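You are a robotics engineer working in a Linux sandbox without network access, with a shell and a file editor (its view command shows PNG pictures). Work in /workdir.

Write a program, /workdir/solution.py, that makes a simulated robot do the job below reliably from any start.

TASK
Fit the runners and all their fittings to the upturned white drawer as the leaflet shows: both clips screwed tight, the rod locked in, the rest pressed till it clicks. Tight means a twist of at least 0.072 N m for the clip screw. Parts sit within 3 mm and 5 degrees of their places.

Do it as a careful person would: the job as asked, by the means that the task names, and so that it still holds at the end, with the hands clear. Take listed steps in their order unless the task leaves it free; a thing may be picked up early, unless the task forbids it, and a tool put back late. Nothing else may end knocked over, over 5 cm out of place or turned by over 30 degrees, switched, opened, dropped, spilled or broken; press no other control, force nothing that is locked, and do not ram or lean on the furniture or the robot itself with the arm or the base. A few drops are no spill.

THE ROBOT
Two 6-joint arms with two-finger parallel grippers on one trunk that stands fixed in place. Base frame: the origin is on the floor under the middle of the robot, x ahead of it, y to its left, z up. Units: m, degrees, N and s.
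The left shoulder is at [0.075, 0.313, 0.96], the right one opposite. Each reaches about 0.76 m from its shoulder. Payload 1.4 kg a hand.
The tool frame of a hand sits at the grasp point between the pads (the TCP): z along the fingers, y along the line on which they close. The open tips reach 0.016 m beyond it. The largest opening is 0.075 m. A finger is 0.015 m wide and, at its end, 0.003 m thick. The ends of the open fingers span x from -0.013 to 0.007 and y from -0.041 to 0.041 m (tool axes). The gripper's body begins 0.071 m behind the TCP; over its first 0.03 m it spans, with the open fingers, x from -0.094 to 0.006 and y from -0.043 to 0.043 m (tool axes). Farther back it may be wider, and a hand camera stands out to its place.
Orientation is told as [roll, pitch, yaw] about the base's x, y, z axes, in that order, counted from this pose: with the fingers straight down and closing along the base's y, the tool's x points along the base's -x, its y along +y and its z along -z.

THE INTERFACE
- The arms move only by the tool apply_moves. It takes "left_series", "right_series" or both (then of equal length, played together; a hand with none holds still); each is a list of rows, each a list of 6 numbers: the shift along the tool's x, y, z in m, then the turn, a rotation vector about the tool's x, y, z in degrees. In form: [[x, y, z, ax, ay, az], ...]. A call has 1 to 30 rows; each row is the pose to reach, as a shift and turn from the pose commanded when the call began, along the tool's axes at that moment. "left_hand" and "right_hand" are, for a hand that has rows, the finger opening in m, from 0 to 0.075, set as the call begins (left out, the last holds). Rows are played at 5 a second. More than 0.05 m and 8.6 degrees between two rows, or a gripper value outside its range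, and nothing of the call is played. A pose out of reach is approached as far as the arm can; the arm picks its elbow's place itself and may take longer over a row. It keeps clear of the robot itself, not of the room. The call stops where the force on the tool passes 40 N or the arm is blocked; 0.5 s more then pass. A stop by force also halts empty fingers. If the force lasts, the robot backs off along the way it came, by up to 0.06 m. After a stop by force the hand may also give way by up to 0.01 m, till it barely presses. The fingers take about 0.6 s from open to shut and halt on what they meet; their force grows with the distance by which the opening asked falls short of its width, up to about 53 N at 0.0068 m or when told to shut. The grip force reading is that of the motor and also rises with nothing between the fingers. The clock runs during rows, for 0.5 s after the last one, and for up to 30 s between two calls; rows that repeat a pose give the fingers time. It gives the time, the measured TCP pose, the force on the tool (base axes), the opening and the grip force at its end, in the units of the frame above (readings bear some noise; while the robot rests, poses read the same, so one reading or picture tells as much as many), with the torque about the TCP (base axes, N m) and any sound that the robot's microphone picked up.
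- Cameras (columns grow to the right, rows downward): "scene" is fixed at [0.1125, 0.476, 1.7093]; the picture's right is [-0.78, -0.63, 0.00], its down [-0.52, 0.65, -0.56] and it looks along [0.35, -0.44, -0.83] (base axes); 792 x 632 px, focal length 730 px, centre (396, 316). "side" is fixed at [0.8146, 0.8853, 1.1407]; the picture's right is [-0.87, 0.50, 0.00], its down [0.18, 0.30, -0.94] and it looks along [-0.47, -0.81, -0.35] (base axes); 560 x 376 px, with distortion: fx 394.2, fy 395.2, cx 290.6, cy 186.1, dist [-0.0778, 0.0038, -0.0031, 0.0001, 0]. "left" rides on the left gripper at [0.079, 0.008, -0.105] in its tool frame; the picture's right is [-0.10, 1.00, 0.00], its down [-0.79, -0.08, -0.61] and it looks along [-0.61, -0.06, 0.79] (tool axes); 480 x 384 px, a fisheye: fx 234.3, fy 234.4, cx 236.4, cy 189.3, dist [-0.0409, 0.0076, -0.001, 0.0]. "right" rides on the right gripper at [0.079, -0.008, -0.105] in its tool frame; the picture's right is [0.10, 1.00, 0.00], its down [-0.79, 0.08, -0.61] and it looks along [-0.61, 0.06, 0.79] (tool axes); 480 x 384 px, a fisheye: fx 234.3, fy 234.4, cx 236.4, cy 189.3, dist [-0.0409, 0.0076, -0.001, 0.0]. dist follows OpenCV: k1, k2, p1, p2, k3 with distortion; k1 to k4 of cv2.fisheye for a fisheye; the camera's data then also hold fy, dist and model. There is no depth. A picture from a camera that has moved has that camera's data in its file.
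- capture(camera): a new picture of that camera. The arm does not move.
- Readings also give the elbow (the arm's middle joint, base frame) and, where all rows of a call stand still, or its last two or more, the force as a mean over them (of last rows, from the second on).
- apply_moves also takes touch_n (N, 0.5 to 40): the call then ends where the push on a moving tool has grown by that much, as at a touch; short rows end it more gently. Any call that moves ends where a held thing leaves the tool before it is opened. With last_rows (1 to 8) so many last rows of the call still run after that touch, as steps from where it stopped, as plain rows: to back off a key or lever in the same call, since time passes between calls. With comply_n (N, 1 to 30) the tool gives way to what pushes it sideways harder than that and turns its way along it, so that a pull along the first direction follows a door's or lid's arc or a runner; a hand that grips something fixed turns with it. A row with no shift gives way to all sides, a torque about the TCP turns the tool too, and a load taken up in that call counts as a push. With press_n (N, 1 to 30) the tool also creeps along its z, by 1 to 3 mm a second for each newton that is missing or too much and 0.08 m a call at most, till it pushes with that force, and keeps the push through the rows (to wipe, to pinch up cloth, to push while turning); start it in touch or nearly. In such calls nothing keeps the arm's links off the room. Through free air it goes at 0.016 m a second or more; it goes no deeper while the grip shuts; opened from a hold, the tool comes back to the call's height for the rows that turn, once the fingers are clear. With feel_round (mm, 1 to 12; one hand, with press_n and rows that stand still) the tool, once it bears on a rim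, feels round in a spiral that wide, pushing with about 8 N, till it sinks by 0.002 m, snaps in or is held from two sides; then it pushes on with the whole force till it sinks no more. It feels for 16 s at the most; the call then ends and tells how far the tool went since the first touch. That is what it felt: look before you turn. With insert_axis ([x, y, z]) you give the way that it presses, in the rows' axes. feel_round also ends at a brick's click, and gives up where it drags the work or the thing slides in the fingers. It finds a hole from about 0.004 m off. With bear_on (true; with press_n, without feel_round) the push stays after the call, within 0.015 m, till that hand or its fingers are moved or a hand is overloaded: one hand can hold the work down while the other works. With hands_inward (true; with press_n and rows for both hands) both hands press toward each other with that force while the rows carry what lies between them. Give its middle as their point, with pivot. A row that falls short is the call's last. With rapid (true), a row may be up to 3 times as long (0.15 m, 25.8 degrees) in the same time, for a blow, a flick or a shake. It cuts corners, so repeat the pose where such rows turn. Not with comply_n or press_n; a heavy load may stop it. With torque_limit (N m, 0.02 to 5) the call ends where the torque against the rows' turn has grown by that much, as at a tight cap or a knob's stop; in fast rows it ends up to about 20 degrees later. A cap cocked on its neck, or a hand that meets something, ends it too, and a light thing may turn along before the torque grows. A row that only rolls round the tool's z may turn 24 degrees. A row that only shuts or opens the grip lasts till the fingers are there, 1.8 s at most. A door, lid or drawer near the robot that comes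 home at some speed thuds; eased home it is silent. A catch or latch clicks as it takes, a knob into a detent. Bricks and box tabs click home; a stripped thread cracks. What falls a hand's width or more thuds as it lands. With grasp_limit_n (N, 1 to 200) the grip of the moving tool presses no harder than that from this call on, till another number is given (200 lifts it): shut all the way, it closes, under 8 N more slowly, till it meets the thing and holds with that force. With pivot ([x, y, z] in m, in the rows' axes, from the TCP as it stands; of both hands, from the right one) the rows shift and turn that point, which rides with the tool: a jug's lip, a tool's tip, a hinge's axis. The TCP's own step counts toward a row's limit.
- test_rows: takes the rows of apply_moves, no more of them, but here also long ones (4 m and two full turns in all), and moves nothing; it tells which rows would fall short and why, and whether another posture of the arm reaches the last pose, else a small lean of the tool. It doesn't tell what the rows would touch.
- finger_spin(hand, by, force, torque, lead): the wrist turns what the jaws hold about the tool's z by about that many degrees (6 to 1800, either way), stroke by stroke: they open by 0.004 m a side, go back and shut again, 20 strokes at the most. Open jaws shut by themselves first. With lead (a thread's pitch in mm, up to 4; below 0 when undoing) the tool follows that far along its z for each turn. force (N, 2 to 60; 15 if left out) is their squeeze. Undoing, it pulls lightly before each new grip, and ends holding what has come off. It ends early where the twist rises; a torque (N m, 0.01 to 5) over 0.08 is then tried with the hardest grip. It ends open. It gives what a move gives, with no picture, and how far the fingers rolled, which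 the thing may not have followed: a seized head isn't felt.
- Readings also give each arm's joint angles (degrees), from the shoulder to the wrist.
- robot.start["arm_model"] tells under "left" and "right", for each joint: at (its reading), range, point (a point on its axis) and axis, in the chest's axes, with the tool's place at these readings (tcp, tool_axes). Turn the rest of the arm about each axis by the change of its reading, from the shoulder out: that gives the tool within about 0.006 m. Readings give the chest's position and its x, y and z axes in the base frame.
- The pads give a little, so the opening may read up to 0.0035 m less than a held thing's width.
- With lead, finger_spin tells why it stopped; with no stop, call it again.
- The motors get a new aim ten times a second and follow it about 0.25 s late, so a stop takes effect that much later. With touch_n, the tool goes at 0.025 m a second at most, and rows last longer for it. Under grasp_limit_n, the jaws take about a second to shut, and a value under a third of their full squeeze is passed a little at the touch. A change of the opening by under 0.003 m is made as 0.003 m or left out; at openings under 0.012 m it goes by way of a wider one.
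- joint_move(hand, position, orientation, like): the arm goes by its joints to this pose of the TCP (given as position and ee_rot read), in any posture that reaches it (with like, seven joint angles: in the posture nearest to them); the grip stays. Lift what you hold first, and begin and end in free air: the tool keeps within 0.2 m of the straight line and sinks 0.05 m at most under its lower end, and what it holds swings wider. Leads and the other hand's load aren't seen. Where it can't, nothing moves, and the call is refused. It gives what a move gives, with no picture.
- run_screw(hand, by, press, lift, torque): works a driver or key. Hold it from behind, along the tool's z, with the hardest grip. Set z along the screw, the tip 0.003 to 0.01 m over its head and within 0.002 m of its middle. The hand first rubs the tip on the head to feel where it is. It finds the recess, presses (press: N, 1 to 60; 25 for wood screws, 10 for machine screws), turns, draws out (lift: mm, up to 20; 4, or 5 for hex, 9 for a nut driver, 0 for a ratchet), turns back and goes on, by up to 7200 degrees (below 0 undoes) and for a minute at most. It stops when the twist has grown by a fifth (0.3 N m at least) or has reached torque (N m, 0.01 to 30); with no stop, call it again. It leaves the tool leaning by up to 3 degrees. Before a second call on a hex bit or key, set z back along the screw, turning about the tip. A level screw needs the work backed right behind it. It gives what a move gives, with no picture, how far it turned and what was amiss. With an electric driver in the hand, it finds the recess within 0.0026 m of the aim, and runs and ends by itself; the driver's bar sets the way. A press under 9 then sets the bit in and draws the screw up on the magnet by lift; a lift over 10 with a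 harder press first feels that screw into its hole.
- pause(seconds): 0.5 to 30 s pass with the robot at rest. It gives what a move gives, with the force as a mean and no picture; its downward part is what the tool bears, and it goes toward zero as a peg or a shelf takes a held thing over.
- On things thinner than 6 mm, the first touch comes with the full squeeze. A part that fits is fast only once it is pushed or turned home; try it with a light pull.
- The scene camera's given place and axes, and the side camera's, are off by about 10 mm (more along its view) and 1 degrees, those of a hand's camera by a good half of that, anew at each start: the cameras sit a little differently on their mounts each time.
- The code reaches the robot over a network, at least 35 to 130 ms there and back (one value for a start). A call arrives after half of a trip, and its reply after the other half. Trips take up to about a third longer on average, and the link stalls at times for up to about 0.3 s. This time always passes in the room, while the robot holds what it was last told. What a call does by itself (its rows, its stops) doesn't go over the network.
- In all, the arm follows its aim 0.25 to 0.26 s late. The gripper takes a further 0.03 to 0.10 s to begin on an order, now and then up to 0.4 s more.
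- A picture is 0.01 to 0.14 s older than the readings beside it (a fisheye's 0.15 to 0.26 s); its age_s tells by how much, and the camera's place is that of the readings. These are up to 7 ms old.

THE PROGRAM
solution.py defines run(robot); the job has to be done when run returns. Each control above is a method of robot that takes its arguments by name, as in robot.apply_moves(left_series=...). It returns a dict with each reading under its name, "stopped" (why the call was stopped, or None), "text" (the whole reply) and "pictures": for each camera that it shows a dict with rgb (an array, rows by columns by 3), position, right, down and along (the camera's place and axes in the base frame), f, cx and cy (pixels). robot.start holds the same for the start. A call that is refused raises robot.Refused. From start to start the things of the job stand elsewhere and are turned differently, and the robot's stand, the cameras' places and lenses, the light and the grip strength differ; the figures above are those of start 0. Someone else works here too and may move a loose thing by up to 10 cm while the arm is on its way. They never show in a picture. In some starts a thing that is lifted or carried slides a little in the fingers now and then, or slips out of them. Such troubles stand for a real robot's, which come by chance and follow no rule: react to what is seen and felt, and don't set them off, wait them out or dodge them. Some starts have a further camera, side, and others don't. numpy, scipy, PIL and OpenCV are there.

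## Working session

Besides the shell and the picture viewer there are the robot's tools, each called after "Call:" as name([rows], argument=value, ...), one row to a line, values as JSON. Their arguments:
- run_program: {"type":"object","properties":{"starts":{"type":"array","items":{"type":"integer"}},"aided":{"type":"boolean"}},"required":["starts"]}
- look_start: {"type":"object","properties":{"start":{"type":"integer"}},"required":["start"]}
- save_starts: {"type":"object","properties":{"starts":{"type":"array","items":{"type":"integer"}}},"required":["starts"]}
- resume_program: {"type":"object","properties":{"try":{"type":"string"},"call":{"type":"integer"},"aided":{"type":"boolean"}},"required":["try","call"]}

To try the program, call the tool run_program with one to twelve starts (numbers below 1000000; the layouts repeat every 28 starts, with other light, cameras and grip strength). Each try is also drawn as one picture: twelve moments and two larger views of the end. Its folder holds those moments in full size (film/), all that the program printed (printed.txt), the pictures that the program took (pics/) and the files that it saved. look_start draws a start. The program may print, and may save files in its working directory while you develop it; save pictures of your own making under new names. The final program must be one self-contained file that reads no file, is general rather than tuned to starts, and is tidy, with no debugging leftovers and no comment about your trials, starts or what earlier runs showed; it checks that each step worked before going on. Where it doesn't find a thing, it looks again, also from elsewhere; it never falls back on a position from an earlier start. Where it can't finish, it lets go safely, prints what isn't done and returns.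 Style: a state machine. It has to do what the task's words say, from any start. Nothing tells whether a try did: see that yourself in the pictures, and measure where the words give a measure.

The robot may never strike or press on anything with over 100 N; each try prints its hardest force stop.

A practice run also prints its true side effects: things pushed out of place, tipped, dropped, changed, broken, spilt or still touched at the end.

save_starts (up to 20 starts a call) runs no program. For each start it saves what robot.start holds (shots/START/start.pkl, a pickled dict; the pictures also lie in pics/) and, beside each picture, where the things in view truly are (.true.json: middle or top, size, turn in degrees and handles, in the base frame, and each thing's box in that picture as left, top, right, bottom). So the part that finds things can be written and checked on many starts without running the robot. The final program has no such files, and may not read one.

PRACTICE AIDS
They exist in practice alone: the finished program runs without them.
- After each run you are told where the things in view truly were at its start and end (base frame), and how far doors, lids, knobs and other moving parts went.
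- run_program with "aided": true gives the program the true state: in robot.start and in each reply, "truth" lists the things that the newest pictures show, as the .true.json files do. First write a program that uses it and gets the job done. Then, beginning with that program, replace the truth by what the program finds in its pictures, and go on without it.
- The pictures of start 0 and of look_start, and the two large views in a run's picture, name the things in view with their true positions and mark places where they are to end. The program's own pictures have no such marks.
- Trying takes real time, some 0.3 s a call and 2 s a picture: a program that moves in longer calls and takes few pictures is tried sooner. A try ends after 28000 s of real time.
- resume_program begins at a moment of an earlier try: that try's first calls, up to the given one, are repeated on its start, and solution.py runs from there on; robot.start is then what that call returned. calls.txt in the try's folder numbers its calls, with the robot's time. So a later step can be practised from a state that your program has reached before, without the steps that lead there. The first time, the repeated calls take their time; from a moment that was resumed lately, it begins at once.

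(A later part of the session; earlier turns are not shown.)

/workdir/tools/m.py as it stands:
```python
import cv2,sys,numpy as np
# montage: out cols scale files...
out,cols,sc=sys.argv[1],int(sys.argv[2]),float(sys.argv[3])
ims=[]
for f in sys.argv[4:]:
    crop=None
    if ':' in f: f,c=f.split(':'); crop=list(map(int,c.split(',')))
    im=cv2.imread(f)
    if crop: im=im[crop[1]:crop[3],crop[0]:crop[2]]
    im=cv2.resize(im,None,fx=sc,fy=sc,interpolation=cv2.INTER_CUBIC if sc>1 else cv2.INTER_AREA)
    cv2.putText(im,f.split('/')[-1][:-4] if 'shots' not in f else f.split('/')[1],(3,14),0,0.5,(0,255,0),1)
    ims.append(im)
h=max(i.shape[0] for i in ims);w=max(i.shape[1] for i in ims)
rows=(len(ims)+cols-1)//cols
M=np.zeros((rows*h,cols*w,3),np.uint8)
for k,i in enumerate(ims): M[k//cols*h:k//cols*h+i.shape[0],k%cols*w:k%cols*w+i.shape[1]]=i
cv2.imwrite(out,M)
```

```bash
cd /workdir && cat build.sh && wc -l src/*.py && cat src/j_job.py
```

```text
#!/bin/sh
# usage: build.sh module...   (core modules are always included)
cd /workdir/src && cat a_base.py b_shapes.py c_vision.py d_models.py e_arm.py f_scene.py g_space.py $(for m in "$@"; do echo $m.py; done) > ../solution.py && python -m py_compile ../solution.py
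   209 src/a_base.py
   143 src/b_shapes.py
   254 src/c_vision.py
   155 src/d_models.py
   251 src/e_arm.py
   161 src/f_scene.py
   205 src/g_space.py
   443 src/h_grasp.py
   242 src/i_find.py
   700 src/j_job.py
     2 src/x_all.py
    29 src/x_dev.py
    15 src/x_e1.py
    42 src/x_fric.py
    19 src/x_fric2.py
    68 src/x_ins.py
     4 src/x_mode.py
    12 src/x_probe.py
    48 src/x_run.py
    31 src/x_simple.py
    27 src/x_survey.py
    12 src/x_survey2.py
    18 src/x_survey3.py
  3090 total


# ---------------------------------------------------------------- the job

STEPS = (('clip',), ('screw',), ('lever', 'wheel'), ('runner',), ('damper', 'buffer'), ('bearing',), ('rod',), ('lock',))
SURVEY = ((-0.15, 0.38), (0.06, 0.44), (0.19, 0.33), (0.195, 0.13), (-0.185, 0.19))
WIDER_SURVEY = ((-0.06, 0.06), (0.06, 0.08), (-0.02, 0.2), (-0.08, 0.52), (0.13, 0.52), (0.24, 0.22), (0.22, 0.0), (-0.17, 0.03))
ENTRIES = {'clip': vec(5, 0, 0) * MM, 'runner': vec(4, -4, 0) * MM}
PUSHES = {'clip': (10,), 'runner': (16, 22, 26, 30, 34), 'rod': (6,), 'screw': ()}
MOST_TRIES, MOST_DABS, MOST_STRAIN = 16, 14, 5.5
OTHER = {'left': 'right', 'right': 'left'}
TIGHT, ROLL_SPRING, ROUND_HEAD = 0.072, 7.5, 0.019


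class Trouble(Exception):
    """A move didn't go as planned."""


def must(done):
    if not done:
        raise Trouble


def raised(T, height, way=EZ):
    return shifted(T, height * way)


class Holes:
    """Where the holes may truly be, from where they are thought to be; they are less sure along the line of sight."""

    PLACES = np.array([[x, y, 0] for x in range(-20, 21) for y in range(-20, 21)]) * 0.25 * MM

    def __init__(self, along, spread):
        miss = np.hypot(self.PLACES @ along / 0.001, self.PLACES @ np.cross(EZ, along) / 0.00065) / spread
        self.belief = np.exp(-0.5 * miss ** 2) + 0.12 * np.exp(-0.5 * (miss / 2.2) ** 2)

    def rule_out(self, place):
        self.belief *= 1 - 0.85 * np.exp(-0.5 * ((self.PLACES - place)[:, :2] ** 2).sum(1) / 0.0006 ** 2)

    def likeliest(self):
        return self.PLACES[cv2.GaussianBlur(self.belief.reshape(41, 41), (0, 0), 2.5).argmax()]


class Job:
    """The state machine. Each state is a method that returns the next one, or None when there is no more to do."""

    def __init__(self, robot, scene, board):
        self.robot, self.scene, self.ground = robot, scene, ground_heights()
        self.arms = {hand: Arm(robot, hand, board) for hand in SIGN}
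        self.arm = self.arms['left']
        self.order = [p for i, kinds in enumerate(STEPS) for hand in ('left', 'right', 'right', 'left')[2 * (i % 2):][:2]
                      for kind in kinds for p in scene.parts if (p.kind.name, p.hand) == (kind, hand)]
        self.unsurveyed = ['right', 'left']
        self.part = self.grip = self.held = self.target = self.stroke = None
        self.width, self.seen, self.rounds, self.sure, self.pressed_before = 0.0, 0.0, 0, False, False
        for hand, arm in self.arms.items():
            arm.find_mount(robot.start['pictures'][hand])

    # ------------------------------------------------------------ moving and looking

    def space(self, without=None):
        bodies = self.scene.landmarks(without) + self.scene.surroundings(without)[1:]
        return Space(self.ground, bodies)

    def load(self):
        return None if self.held is None else self.part.body(self.held)

    def use(self, hand):
        if self.arm.hand != hand:
            self.go(self.arm.rest, WIDEST)
            self.arm = self.arms[hand]

    def go(self, goal, opening=None, space=None):
        arm, load = self.arm, self.load()
        arm.opening = arm.opening if opening is None else max(opening, arm.opening)
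        points = None if load is None else apply(load.T, load.shape.points[::3])
        stops, fault = route(arm, space or self.space(), goal, points)
        note('go', len(stops), fault)
        if not arm.glide(stops, opening):
            arm.shunned.append(goal)
            raise Trouble
        if arm.adrift:
            must(arm.settle(arm.calibration.true(goal)) and arm.glide([goal]))

    def way_up(self, T):
        return approach(T) if self.held is None else EZ

    def hover(self, T, opening=None, lowest=0.012):
        """Goes to a free place above the tool pose T; gives the heights that lead down from there."""
        arm, load, way, space = self.arm, self.load(), self.way_up(T), self.space()
        heights = lowest + np.arange(6) * 0.007
        p = T[:3, 3] + np.outer(heights, way)
        R = np.repeat(T[None, :3, :3], len(p), 0)
        q, room = arm.calibration.joints_many(R, p)
        levels = space.clearance(arm.hand, R, p, q, arm.width if opening is None else opening, TRAVEL + 1)
        if load is not None:
            levels = np.minimum(levels, space.levels(apply(load.T, load.shape.points[::3]) @ R[0].T + p[:, None], 0, TRAVEL + 1))
        height = heights[np.argmax(levels - 0.01 * np.arange(len(p)) + 9 * np.minimum(room - 0.3, 0))]
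        self.go(arm.joints_for(raised(T, height, way)), opening, space)
        return np.r_[height, np.linspace(height, 0, 2 + int(height / 0.007))[:-1]]

    def look(self):
        part = self.part if self.part is not None and self.part.state != 'slot' else None
        expected = self.arm.pose()
        view = look(self.arm, self.scene, part, self.load())
        note_view(self, view, expected)
        return view

    def look_at(self, point, distance, others=()):
        q = viewpoint(self.arm, self.space(), point, distance, [v.T[:3, 3] for v in others])
        if q is None:
            return []
        self.go(q, WIDEST)
        return [self.look()]

    def rise(self, height, opening=None):
        """Draws the hand straight up, shaking it so that it doesn't drag."""
        arm, T = self.arm, self.arm.pose()
        poses = [raised(T, h, self.way_up(T)) for h in np.r_[0.002, 0.005, np.linspace(0.009, height, 1 + int(height / 0.009))]]
        poses = [P for P, room in zip(poses, arm.calibration.joints_many(*stack(poses))[1]) if room > -1] or poses[:1]
        if arm.adrift:
            must(arm.settle(poses[-1], poses[:-1], opening))
        else:
            must(arm.play(arm.through(poses) + [arm.aim(arm.joints_for(poses[-1]))], opening))

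    def reach(self, T, by=(), close=0.0012, **options):
        """Settles at T again and again until the fingertips are that close to it; gives the distance that is left."""
        arm, bias = self.arm, self.arm.bias
        must(arm.settle(T, by, **options))
        for turn_number in range(7):
            miss, slack = arm.miss(T), close * (1 + 0.1 * turn_number)
            if max(abs(miss[2]), norm(miss[:2])) < slack or turn_number > 2 and miss[2] > 0.006:
                break
            must(arm.settle(T) if abs(miss[2]) > slack else arm.trim(T))
        note('reach', turn_number, arm.miss(T) * 1e3, np.degrees(arm.bias) * 10)
        if norm(arm.miss(T)) > 0.004:
            arm.bias = bias
        return norm(arm.miss(T))

    def refit(self, view, T, prior):
        """The score and the pose with which the part in hand or at rest fits a view near the pose T."""
        part, scene = self.part, self.scene
        body = part.body(T)
        fit = Fit([view], [body], scene.landmarks(part) + scene.surroundings(part), body.centre(), prior, None, (5, 3.5, 2.5, 1.5), 300)
        return fit.score * (fit.count > 8), fit.M @ T

    def shows(self, view, T):
        """Whether the part's colour shows where it would at the pose T; None if the view can't tell."""
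        body = self.part.body(T)
        drawn, shown = Patch(view, self.scene, self.part, body.centre(), body.shape.radius).cover(body)
        note('cover', drawn, shown)
        return None if drawn < 40 else bool(shown > 0.4 * drawn)

    def lose(self, place):
        self.part.state, self.part.hint, self.held, self.arm.burden = 'lost', place, None, 0.0
        return self.choose

    # ------------------------------------------------------------ finding the parts

    def survey(self):
        """Looks over one side of the board for parts that have left their slots."""
        hand, self.part = self.unsurveyed.pop(0), None
        parts = [p for p in self.scene.parts if p.hand == hand]
        self.arm = self.arms[hand]
        must(self.arm.glide([solve(hand, raised(forward(hand, self.arm.rest), -0.09))]))
        views = [self.look()] + self.tour(SURVEY)
        for part in parts:
            drawn, shown = self.in_slot(part, views)
            part.state = 'lost' if shown < 0.25 * drawn else 'slot'
        note('missing', [p.name for p in self.scene.parts if p.state == 'lost'])
        self.identify(views, parts)
        self.go(self.arm.rest, WIDEST)
        return self.choose

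    def in_slot(self, part, views):
        """In how many pixels the part should show if it were in its slot, and in how many it does."""
        body = part.body(part.slot)
        return sum((Patch(v, self.scene, part, body.centre(), part.shape.radius).cover(body) for v in views), vec(0, 0))

    def tour(self, places):
        points = [vec(x, y * self.arm.side, 0) for x, y in places]
        space = self.space()
        return [v for point in points for v in self.look_at(point + (space.height(point) + 0.008) * EZ, 0.23)]

    def identify(self, views, parts):
        """Takes a closer look at whatever the views show that could be one of these parts, while any is lost."""
        spots = [(spot, k) for k, view in enumerate(views) for spot in spots_in(view, self.scene)]
        backing = [len({j for other, j in spots if other.family == spot.family and norm(other.place - spot.place) < 0.018})
                   for spot, _ in spots]
        spots = list(zip([spot for spot, _ in spots], backing))
        for _ in range(3 + 2 * sum(p.state == 'lost' for p in parts)):
            ranked = [(spot.unlike(p) - 2.0 * min(n, 3), spot) for spot, n in spots for p in parts if p.state == 'lost']
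            unlike, spot = min(ranked, key=lambda r: r[0], default=(math.inf, None))
            if unlike > 5:
                return
            found = self.inspect(spot.place, [p for p in parts if p.state == 'lost' and spot.unlike(p) < 14])
            note('spot', spot.place * 1e3, round(unlike, 1), found and found.name)
            points = spot.place[None] if found is None else apply(found.T, found.shape.points)
            spots = [(s, n) for s, n in spots if s.family != spot.family or np.linalg.norm(points - s.place, axis=1).min() > 0.012]

    def inspect(self, place, parts, views=()):
        """Looks at a place from several sides until it is clear which of the parts lies there, and how; gives that part."""
        views, best = list(views), None
        for count in range(2, 5):
            while len(views) < count:
                more = self.look_at(place, 0.15, views)
                if not more:
                    break
                views += more
            if not views:
                return None
            space = self.space()
            sightings = sorted((Sighting(p, views, self.scene, space, place) for p in parts), key=lambda s: -s.score)
            best = sightings[0]
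            lead = min([best.lead] + [best.score - s.score for s in sightings[1:]])
            note('sighting', [(s.part.name, round(s.score, 2)) for s in sightings], round(lead, 2), best.T is not None and told_off(self, best.part, best.T))
            if best.score < 0.25 or best.score < 0.4 and count > 2 or best.score > 0.6 and lead > 0.05 or len(views) < count:
                break
            place = best.part.body(best.T).centre()
        if best.score < 0.45:
            return None
        best.part.T, best.part.state, best.part.hint = best.T, 'loose', None
        return best.part

    def find(self):
        """Looks for a lost part: where it was last, then all over its side, then on the other side."""
        part, hint = self.part, self.part.hint
        part.tries, part.hint = part.tries + 1, None
        if hint is not None:
            self.use('left' if hint[1] + 0.1 * self.arm.side > 0 else 'right')
            views = []
            for distance in (0.2, 0.25):
                if part.state == 'lost':
                    views += self.look_at(hint, distance, views)
                    self.search(views, [part])
            if part.state == 'lost':
                self.inspect(hint, [part])
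        for hand, places in ((part.hand, SURVEY), (part.hand, WIDER_SURVEY), (OTHER[part.hand], SURVEY + WIDER_SURVEY)):
            if part.state == 'lost':
                self.use(hand)
                self.search(self.tour(places), [p for p in self.scene.parts if p.hand == part.hand])
        part.tries += 3 * (part.state == 'lost')
        return self.choose

    def search(self, views, parts):
        for part in parts:
            if part.state == 'lost' and not part.touched:
                drawn, shown = self.in_slot(part, views)
                if drawn > 50 and shown > 0.55 * drawn:
                    part.T, part.state = part.slot, 'slot'
        self.identify(views, parts)

    # ------------------------------------------------------------ taking and carrying

    def choose(self):
        """Picks what to do next. A runner also serves as a rake, so what it has to fetch comes before it."""
        part, self.stroke = next((p for p in self.order if p.state != 'home'), None), None
        if self.unsurveyed:
            return self.survey
        if part is None or part.tries > MOST_TRIES:
            return None
        waiting = [p for p in self.order if p.hand == part.hand and p.tries <= MOST_TRIES] if part.kind.name == 'runner' else [part]
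        for self.part in waiting:
            if self.part.state == 'lost' or self.out_of_reach(self.part):
                note_part(self)
                return self.find if self.part.state == 'lost' else self.rake
        self.part = part
        note_part(self)
        return self.tighten if part.state == 'set' and part.kind.name == 'screw' else self.take

    def best_take(self, part):
        """The best way to take the part, with the hand on its side or, if that does badly, with the other."""
        space = self.space(part)
        plan = Plan(self.arms[part.hand], part, space)
        take = plan.take(part.failed)
        if part.state == 'loose' and (take is None or take.strain > 3.5):
            take = cheapest([take, Plan(self.arms[OTHER[part.hand]], part, space, plan).take(part.failed)])
        return take

    def rakes(self, part):
        hand = 'left' if part.body().centre()[1] > 0 else 'right'
        return [p for p in self.order if p.kind.name in ('runner', 'rod') and p.hand == hand and p.state in ('slot', 'loose') and p is not part]
< truncated lines 311-442 >
...ec(0, 0.1, 0.2) * (levels == 0))]))
        self.rise(0.028)

    # ------------------------------------------------------------ raking

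    def rake(self):
        """Plans to push the part nearer with a runner or the rod; a part that lies in its way is pushed first."""
        part, rake = self.part, self.rakes(self.part)[0]
        part.tries += 1
        loose = [p for p in self.scene.parts if p.state == 'loose' and p is not rake]
        stroke = Stroke(part, loose)
        while stroke.along_edge and stroke.hindrances:
            stroke = Stroke(stroke.hindrances[0], loose)
        arm, rake.state, state = self.arms[rake.hand], 'held', rake.state
        spaces, rake.state = (self.space(stroke.part), self.space()), state
        self.grip = Plan(arm, rake, spaces[1]).take_for(lambda held: stroke.plan(arm, rake, held, *spaces)[0], rake.failed)
        note('rake', stroke.part.name, stroke.middle * 1e3, stroke.way, stroke.length)
        note_take(self, self.grip)
        if self.grip is None:
            return self.take if self.is_due(part) else self.lose(part.body().centre())
        self.part, self.stroke, self.target = rake, stroke, rake.slot if state == 'slot' and rake.kind.name == 'runner' else None
        return self.grasp

    def is_due(self, part):
        return part is next(p for p in self.order if p.state != 'home')

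    def sweep(self):
        """Pushes the part along with the held rake's lower end, and goes on to put the rake back."""
        arm, stroke, part = self.arm, self.stroke, self.stroke.part
        self.holding()
        self.see_held(self.look())
        cost, poses = stroke.plan(arm, self.part, self.held, self.space(part), self.space())
        note('sweep', round(cost, 1), len(poses), poses and att(poses[0]))
        if poses:
            start = shifted(poses[0], 0.006 * EX * stroke.along_edge)
            heights = self.hover(start, lowest=0.03)
            self.reach(raised(start, heights[0]), close=0.002)
            part.state, part.failed = 'lost', []
            part.hint = stroke.middle + (poses[-1] - poses[0])[:3, 3] - 0.009 * stroke.way
            way = [raised(start, h) for h in heights] + [start] + [raised(T, -0.002) for T in poses[:1] + poses + poses[-2:-4:-1]]
            must(arm.play(arm.through(way)))
            note('swept', arm.miss(poses[-3]) * 1e3, arm.force, told(self, part, part.hint))
            self.rise(0.045)
        return self.carry if self.target is None else self.insert

    # ------------------------------------------------------------ fitting

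    def at(self, height, aside=0.0):
        """The tool's pose for the held part this high over its seat."""
        return shifted(self.target, height * EZ + aside) @ inv(self.held)

    def offset(self):
        """Where the held part's pegs are, from where they are to be."""
        return apply(self.arm.pose() @ self.held, self.part.pegs) - apply(self.target, self.part.pegs)

    def push(self, steps, aside=0.0, rest=1):
        """Pushes the held part straight down, shaking; each step is a height and a force."""
        arm, point = self.arm, apply(self.target, self.part.pegs) + aside
        path = [arm.pushing(self.at(height, aside), -force * EZ, point) for height, force in steps]
        return arm.play(arm.shaken(path, 1.15 * (-1.0) ** np.arange(len(path))) + path[-1:] * rest)

    def insert(self):
        """Dabs the pegs where their holes most likely are, until they sink in."""
        part, arm, depth = self.part, self.arm, self.part.kind.depth
        entry = ENTRIES.get(part.kind.name, 0 * EZ) * vec(1, part.side, 1)
        heights = self.hover(self.at(depth + 0.003, entry), lowest=0.006)
        self.holding()
        view = self.look()
        if not self.see_held(view) and self.rounds:
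            self.sure = False
            return self.carry
        if len(heights) > 4:
            must(arm.settle(self.at(depth + 0.008, entry), [self.at(depth + 0.003 + h, entry) for h in heights[:-1]]))
            view, heights = self.look(), heights[-1:]
            self.see_held(view)
        holes = Holes(unit((apply(self.target, part.pegs) - view.T[:3, 3]) * vec(1, 1, 0) + 1e-6), 1 + 0.6 * self.rounds)
        drift, point = np.zeros(3), apply(self.target, part.pegs)
        for dab in range(MOST_DABS):
            aside = holes.likeliest() - drift
            swing = nudge(np.r_[0, 0, 0, 0, 0, (0, 1, 0, -1)[dab % 4] * (dab > 5) * 0.0007 / part.shape.radius], point)
            way = [self.at(depth + 0.003 + h, aside + entry * min(h / 0.005, 1)) for h in heights]
            must(arm.land(swing @ self.at(depth, aside), point + aside, 2.5, way))
            if self.offset()[2] < depth - 0.0011 and norm(self.offset()[:2]) < 0.004:
                must(self.push([(self.offset()[2] - h * MM, f) for h, f in ((0.5, 3), (1, 4), (1.5, 4))], self.offset() * vec(1, 1, 0)))
            self.holding()
            offset = self.offset()
            note('dab', aside * 1e3, off(arm.pose() @ self.held, self.target), told(self, part, self.target[:3, 3]))
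            if offset[2] < depth - 0.0026 and norm(offset[:2]) < 0.004:
                return self.press
            touching = abs(offset[2] - depth) < 0.0026
            if touching:
                heights, drift = (), drift + 0.35 * (np.clip(offset - aside, -0.002, 0.002) * vec(1, 1, 0) - drift)
                holes.rule_out(offset)
            else:
                heights = (0.009, 0.009, 0.006, 0.003)
                self.rise(0.012)
            if dab % 4 == 1 or not touching:
                self.see_landed(touching)
        return self.withdraw

    def withdraw(self):
        """Lifts the held part off its seat for a new attempt; after two, the part is laid down and taken anew."""
        self.rise(0.02)
        self.rounds += 1
        self.sure, self.pressed_before = self.rounds < 2, False
        return self.carry

    def see_landed(self, touching):
        """Looks at the held part; the height at which it touches tells how far it is from the camera."""
        view = self.look()
        self.see_held(view)
        if touching:
            ray = unit(apply(view.tool, GRIP_POINT) - view.T[:3, 3])
            slide = np.clip(self.part.kind.depth - self.offset()[2], -0.002, 0.002) * ray * ray[2] / (ray[2] ** 2 + 0.15)
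            self.held = inv(view.tool) @ shifted(view.tool @ self.held, 0.6 * slide)

    def press(self):
        """Pushes the part home in the grip until it clicks; it is let go only if it sits in its holes."""
        part, arm, name, force = self.part, self.arm, self.part.kind.name, 3.0
        if name in ('screw', 'rod'):
            must(self.push([(h, 2) for h in np.linspace(self.offset()[2], part.kind.stands, 6)] + [(part.kind.stands, 3)] * 2))
        for goal in (6,) if self.stroke else PUSHES.get(name, (17, 22, 27, 31)):
            if self.clicked():
                break
            height = np.clip(self.offset()[2], 0, part.kind.depth)
            done = self.push(zip(np.linspace(height, 0.5 * MM, 5), np.linspace(force, goal, 5)), rest=2)
            force = goal if done else 0.0
            note('push', goal, off(arm.pose() @ self.held, self.target), arm.force, arm.heard, told(self, part, self.target[:3, 3]))
            if not done:
                break
        if force > 3:
            self.push([(max(self.offset()[2], 0), f) for f in np.linspace(force, 4 if name == 'runner' else 1.5, 5)[1:]])
        self.holding()
        if not self.clicked():
            self.see_held(self.look())
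            if norm(self.offset() - part.kind.stands * EZ) > 0.0045 or self.pressed_before and not self.is_fast():
                return self.withdraw
        self.release()
        return self.check

    def is_fast(self):
        """Tries the held part with a light pull; one that stays counts as having clicked."""
        height = self.offset()[2]
        self.push([(height + 0.002, -force) for force in (1, 3, 4.5, 4.5)])
        fast = self.offset()[2] < height + 0.0035
        note('pull', fast, self.offset() * 1e3, self.arm.heard)
        if fast:
            self.push([(height, 0)] * 2)
            self.arm.heard.append('click')
        return fast

    def clicked(self):
        sounds = [s for s in self.arm.heard if s in ('snap', 'click', 'pop')]
        return bool(sounds) and sounds[-1] != 'pop'

    def check(self):
        """Looks whether the part that was let go sits in its place."""
        part, name = self.part, self.part.kind.name
        expected = raised(self.target, part.kind.stands)
        view = self.look()
        score, T = self.refit(view, expected, stiffness((0.0007, 0.0007, 0.0015), 1.5))
        note('check', round(score, 2), off(T, expected), self.arm.heard, told(self, part, self.target[:3, 3]))
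        if self.clicked() and not self.stroke:
            part.T, part.state = self.target, 'home'
        elif score < (0.12 if name == 'screw' else 0.25) or part.apart(T, expected) > 0.0035:
            return self.lose(part.body(expected).centre())
        elif self.stroke:
            part.T, part.state = part.slot, 'slot'
        elif name in ('clip', 'rod'):
            part.T, part.state = self.target, 'home'
        else:
            part.T, part.state = raised(expected, MM * (name != 'screw')), 'set'
        return self.choose

    def strokes(self, space):
        """Tool poses at the screw's head, from the start to the end of the longest turn that the hand can make."""
        arm, best = self.arm, []
        for lean in (12, 6, 18, 0):
            R = np.array([turn(EZ, yaw) @ turn(EY, -lean) @ DOWN for yaw in range(220, -221, -10)])
            p = self.part.seat[:3, 3] + 0.0012 * EZ + math.sin(math.radians(lean)) * 0.003 * EZ - R @ vec(0.002 + lean / 12e3, 0, TIP)
            q, room = arm.calibration.joints_many(R, p)
            free = (room > 3) & (space.clearance(arm.hand, R, p + 0.001 * EZ, q, 0.016, 2) > 1)
            runs = [run[free[run]] for run in np.split(np.arange(len(R)), np.flatnonzero(~free))]
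            run = max(runs, key=len)
            run = run[max(len(run) - 21, 0) // 2:][:21]
            if len(run) > len(best) + 2:
                best = [pose(R[i], p[i]) for i in run]
        return best

    def tighten(self):
        """Turns the screw in by its head, stroke by stroke, until it resists with well over the twist asked."""
        self.use(self.part.hand)
        part, arm = self.part, self.arm
        part.tries += 1
        poses = self.strokes(self.space(part))
        note('strokes', len(poses), poses and between(poses[0][:3, 2], -EZ))
        must(len(poses) > 3)
        way = [raised(poses[0], h) for h in self.hover(poses[0], ROUND_HEAD, 0.014)]
        self.look()
        back, squeeze, turned_by = [], 42, 0
        for stroke in range(480 // len(poses)):
            self.reach(poses[0], way, 0.0022, opening=ROUND_HEAD, first=back, rapid=True)
            must(arm.hold(3, 0.0, grasp_limit_n=squeeze))
            gripped, free = 0.006 < arm.width < 0.0105, True
            if gripped:
                path = arm.led([arm.joints_for(T) for T in poses[::-2][::-1]])
                free = arm.play(path + path[-1:], rapid=True, torque_limit=0.1)
                turned_by += 10 * len(poses) - 15
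            note('stroke', turned_by, free, arm.width, arm.squeeze, arm.miss(poses[-1]) * 1e3, told(self, part, part.seat[:3, 3]))
            if not gripped or not free or turned_by > 2500:
                must(arm.hold(2, ROUND_HEAD))
                self.rise(0.012)
                if gripped and self.twist(poses[len(poses) // 2], squeeze) > 1.25 * TIGHT:
                    part.T, part.state = part.seat, 'home'
                    return self.choose
                squeeze = 200 if turned_by > 2300 else squeeze
                back, way = [], [raised(poses[0], h) for h in self.hover(poses[0], ROUND_HEAD, 0.012)]
                self.look()
            else:
                lift = 0.011 - 0.005 * min(turned_by / 2200, 1)
                back = [solve(arm.hand, arm.command)] * 2 + arm.led([arm.joints_for(raised(T, lift)) for T in poses[-1:] + poses[::-2]])
                way = [raised(poses[0], 0.005)]
        self.target, arm.heard = part.seat, []
        return self.check

    def twist(self, T, squeeze):
        """The twist with which the screw resists, told by how much farther the wrist trails when the fingers grip it."""
        arm, head = self.arm, self.part.seat[:3, 3]

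        def trail(start, degrees):
            poses = [nudge(np.r_[0, 0, 0, 0, 0, -math.radians(degrees + a)], head) @ start for a in (2, 4, 6, 6)]
            must(arm.play([arm.aim(arm.joints_for(P)) for P in poses]))
            return solve(arm.hand, arm.command)[5] - arm.q[5]

        self.go(arm.joints_for(raised(T, 0.012)))
        empty = [trail(raised(T, 0.012), a) for a in (0, 6)]
        self.reach(T, [raised(T, h) for h in (0.012, 0.009, 0.005)])
        must(arm.hold(3, 0.0, grasp_limit_n=squeeze))
        loaded = [trail(T, a) for a in (0, 6, 12)]
        note('twist', np.degrees(empty) * 10, np.degrees(loaded) * 10, arm.reply[arm.hand + '_moment'][2], told(self, self.part, head))
        must(arm.hold(2, ROUND_HEAD))
        self.rise(0.02)
        return ROLL_SPRING * (np.mean(loaded) - np.mean(empty))

    # ------------------------------------------------------------ ending

    def recover(self):
        """Gets clear after a move was stopped, and goes on with the part if it is still in the hand."""
        part, arm = self.part, self.arm
        place = apply(arm.pose(), GRIP_POINT)
        arm.hold(3)
        if part is not None:
            part.tries += 1
        if self.held is not None and arm.width > 0.003:
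            self.rise(0.025)
            return self.carry
        if self.held is not None:
            self.lose(place * vec(1, 1, 0) + (self.space().height(place) + 0.006) * EZ)
        elif self.grip is not None and part is self.grip.plan.part:
            part.failed.append(self.grip.tool)
        self.rise(0.03, min(arm.width + 0.008, WIDEST))
        return self.choose

    def finish(self):
        """Lays down what the hand still holds and takes the hand away."""
        if self.held is not None:
            self.sure = False
            self.carry()()
        self.go(self.arm.rest, WIDEST)


def run(robot):
    scene = Scene()
    board = find_board(robot.start['pictures'], scene)
    if board is None:
        print('Nothing is done: the board with the drawer was not found.')
        return
    job = Job(robot, scene, board)
    state, troubles = job.choose, 0
    while state is not None and troubles < 40:
        try:
            state = state()
        except (Trouble, robot.Refused):
            state, troubles = job.recover, troubles + 1
    job.finish()
    left = [part.name for part in job.order if part.state != 'home']
    print('Not fitted: ' + ', '.join(left) if left else 'All parts are fitted.')
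```

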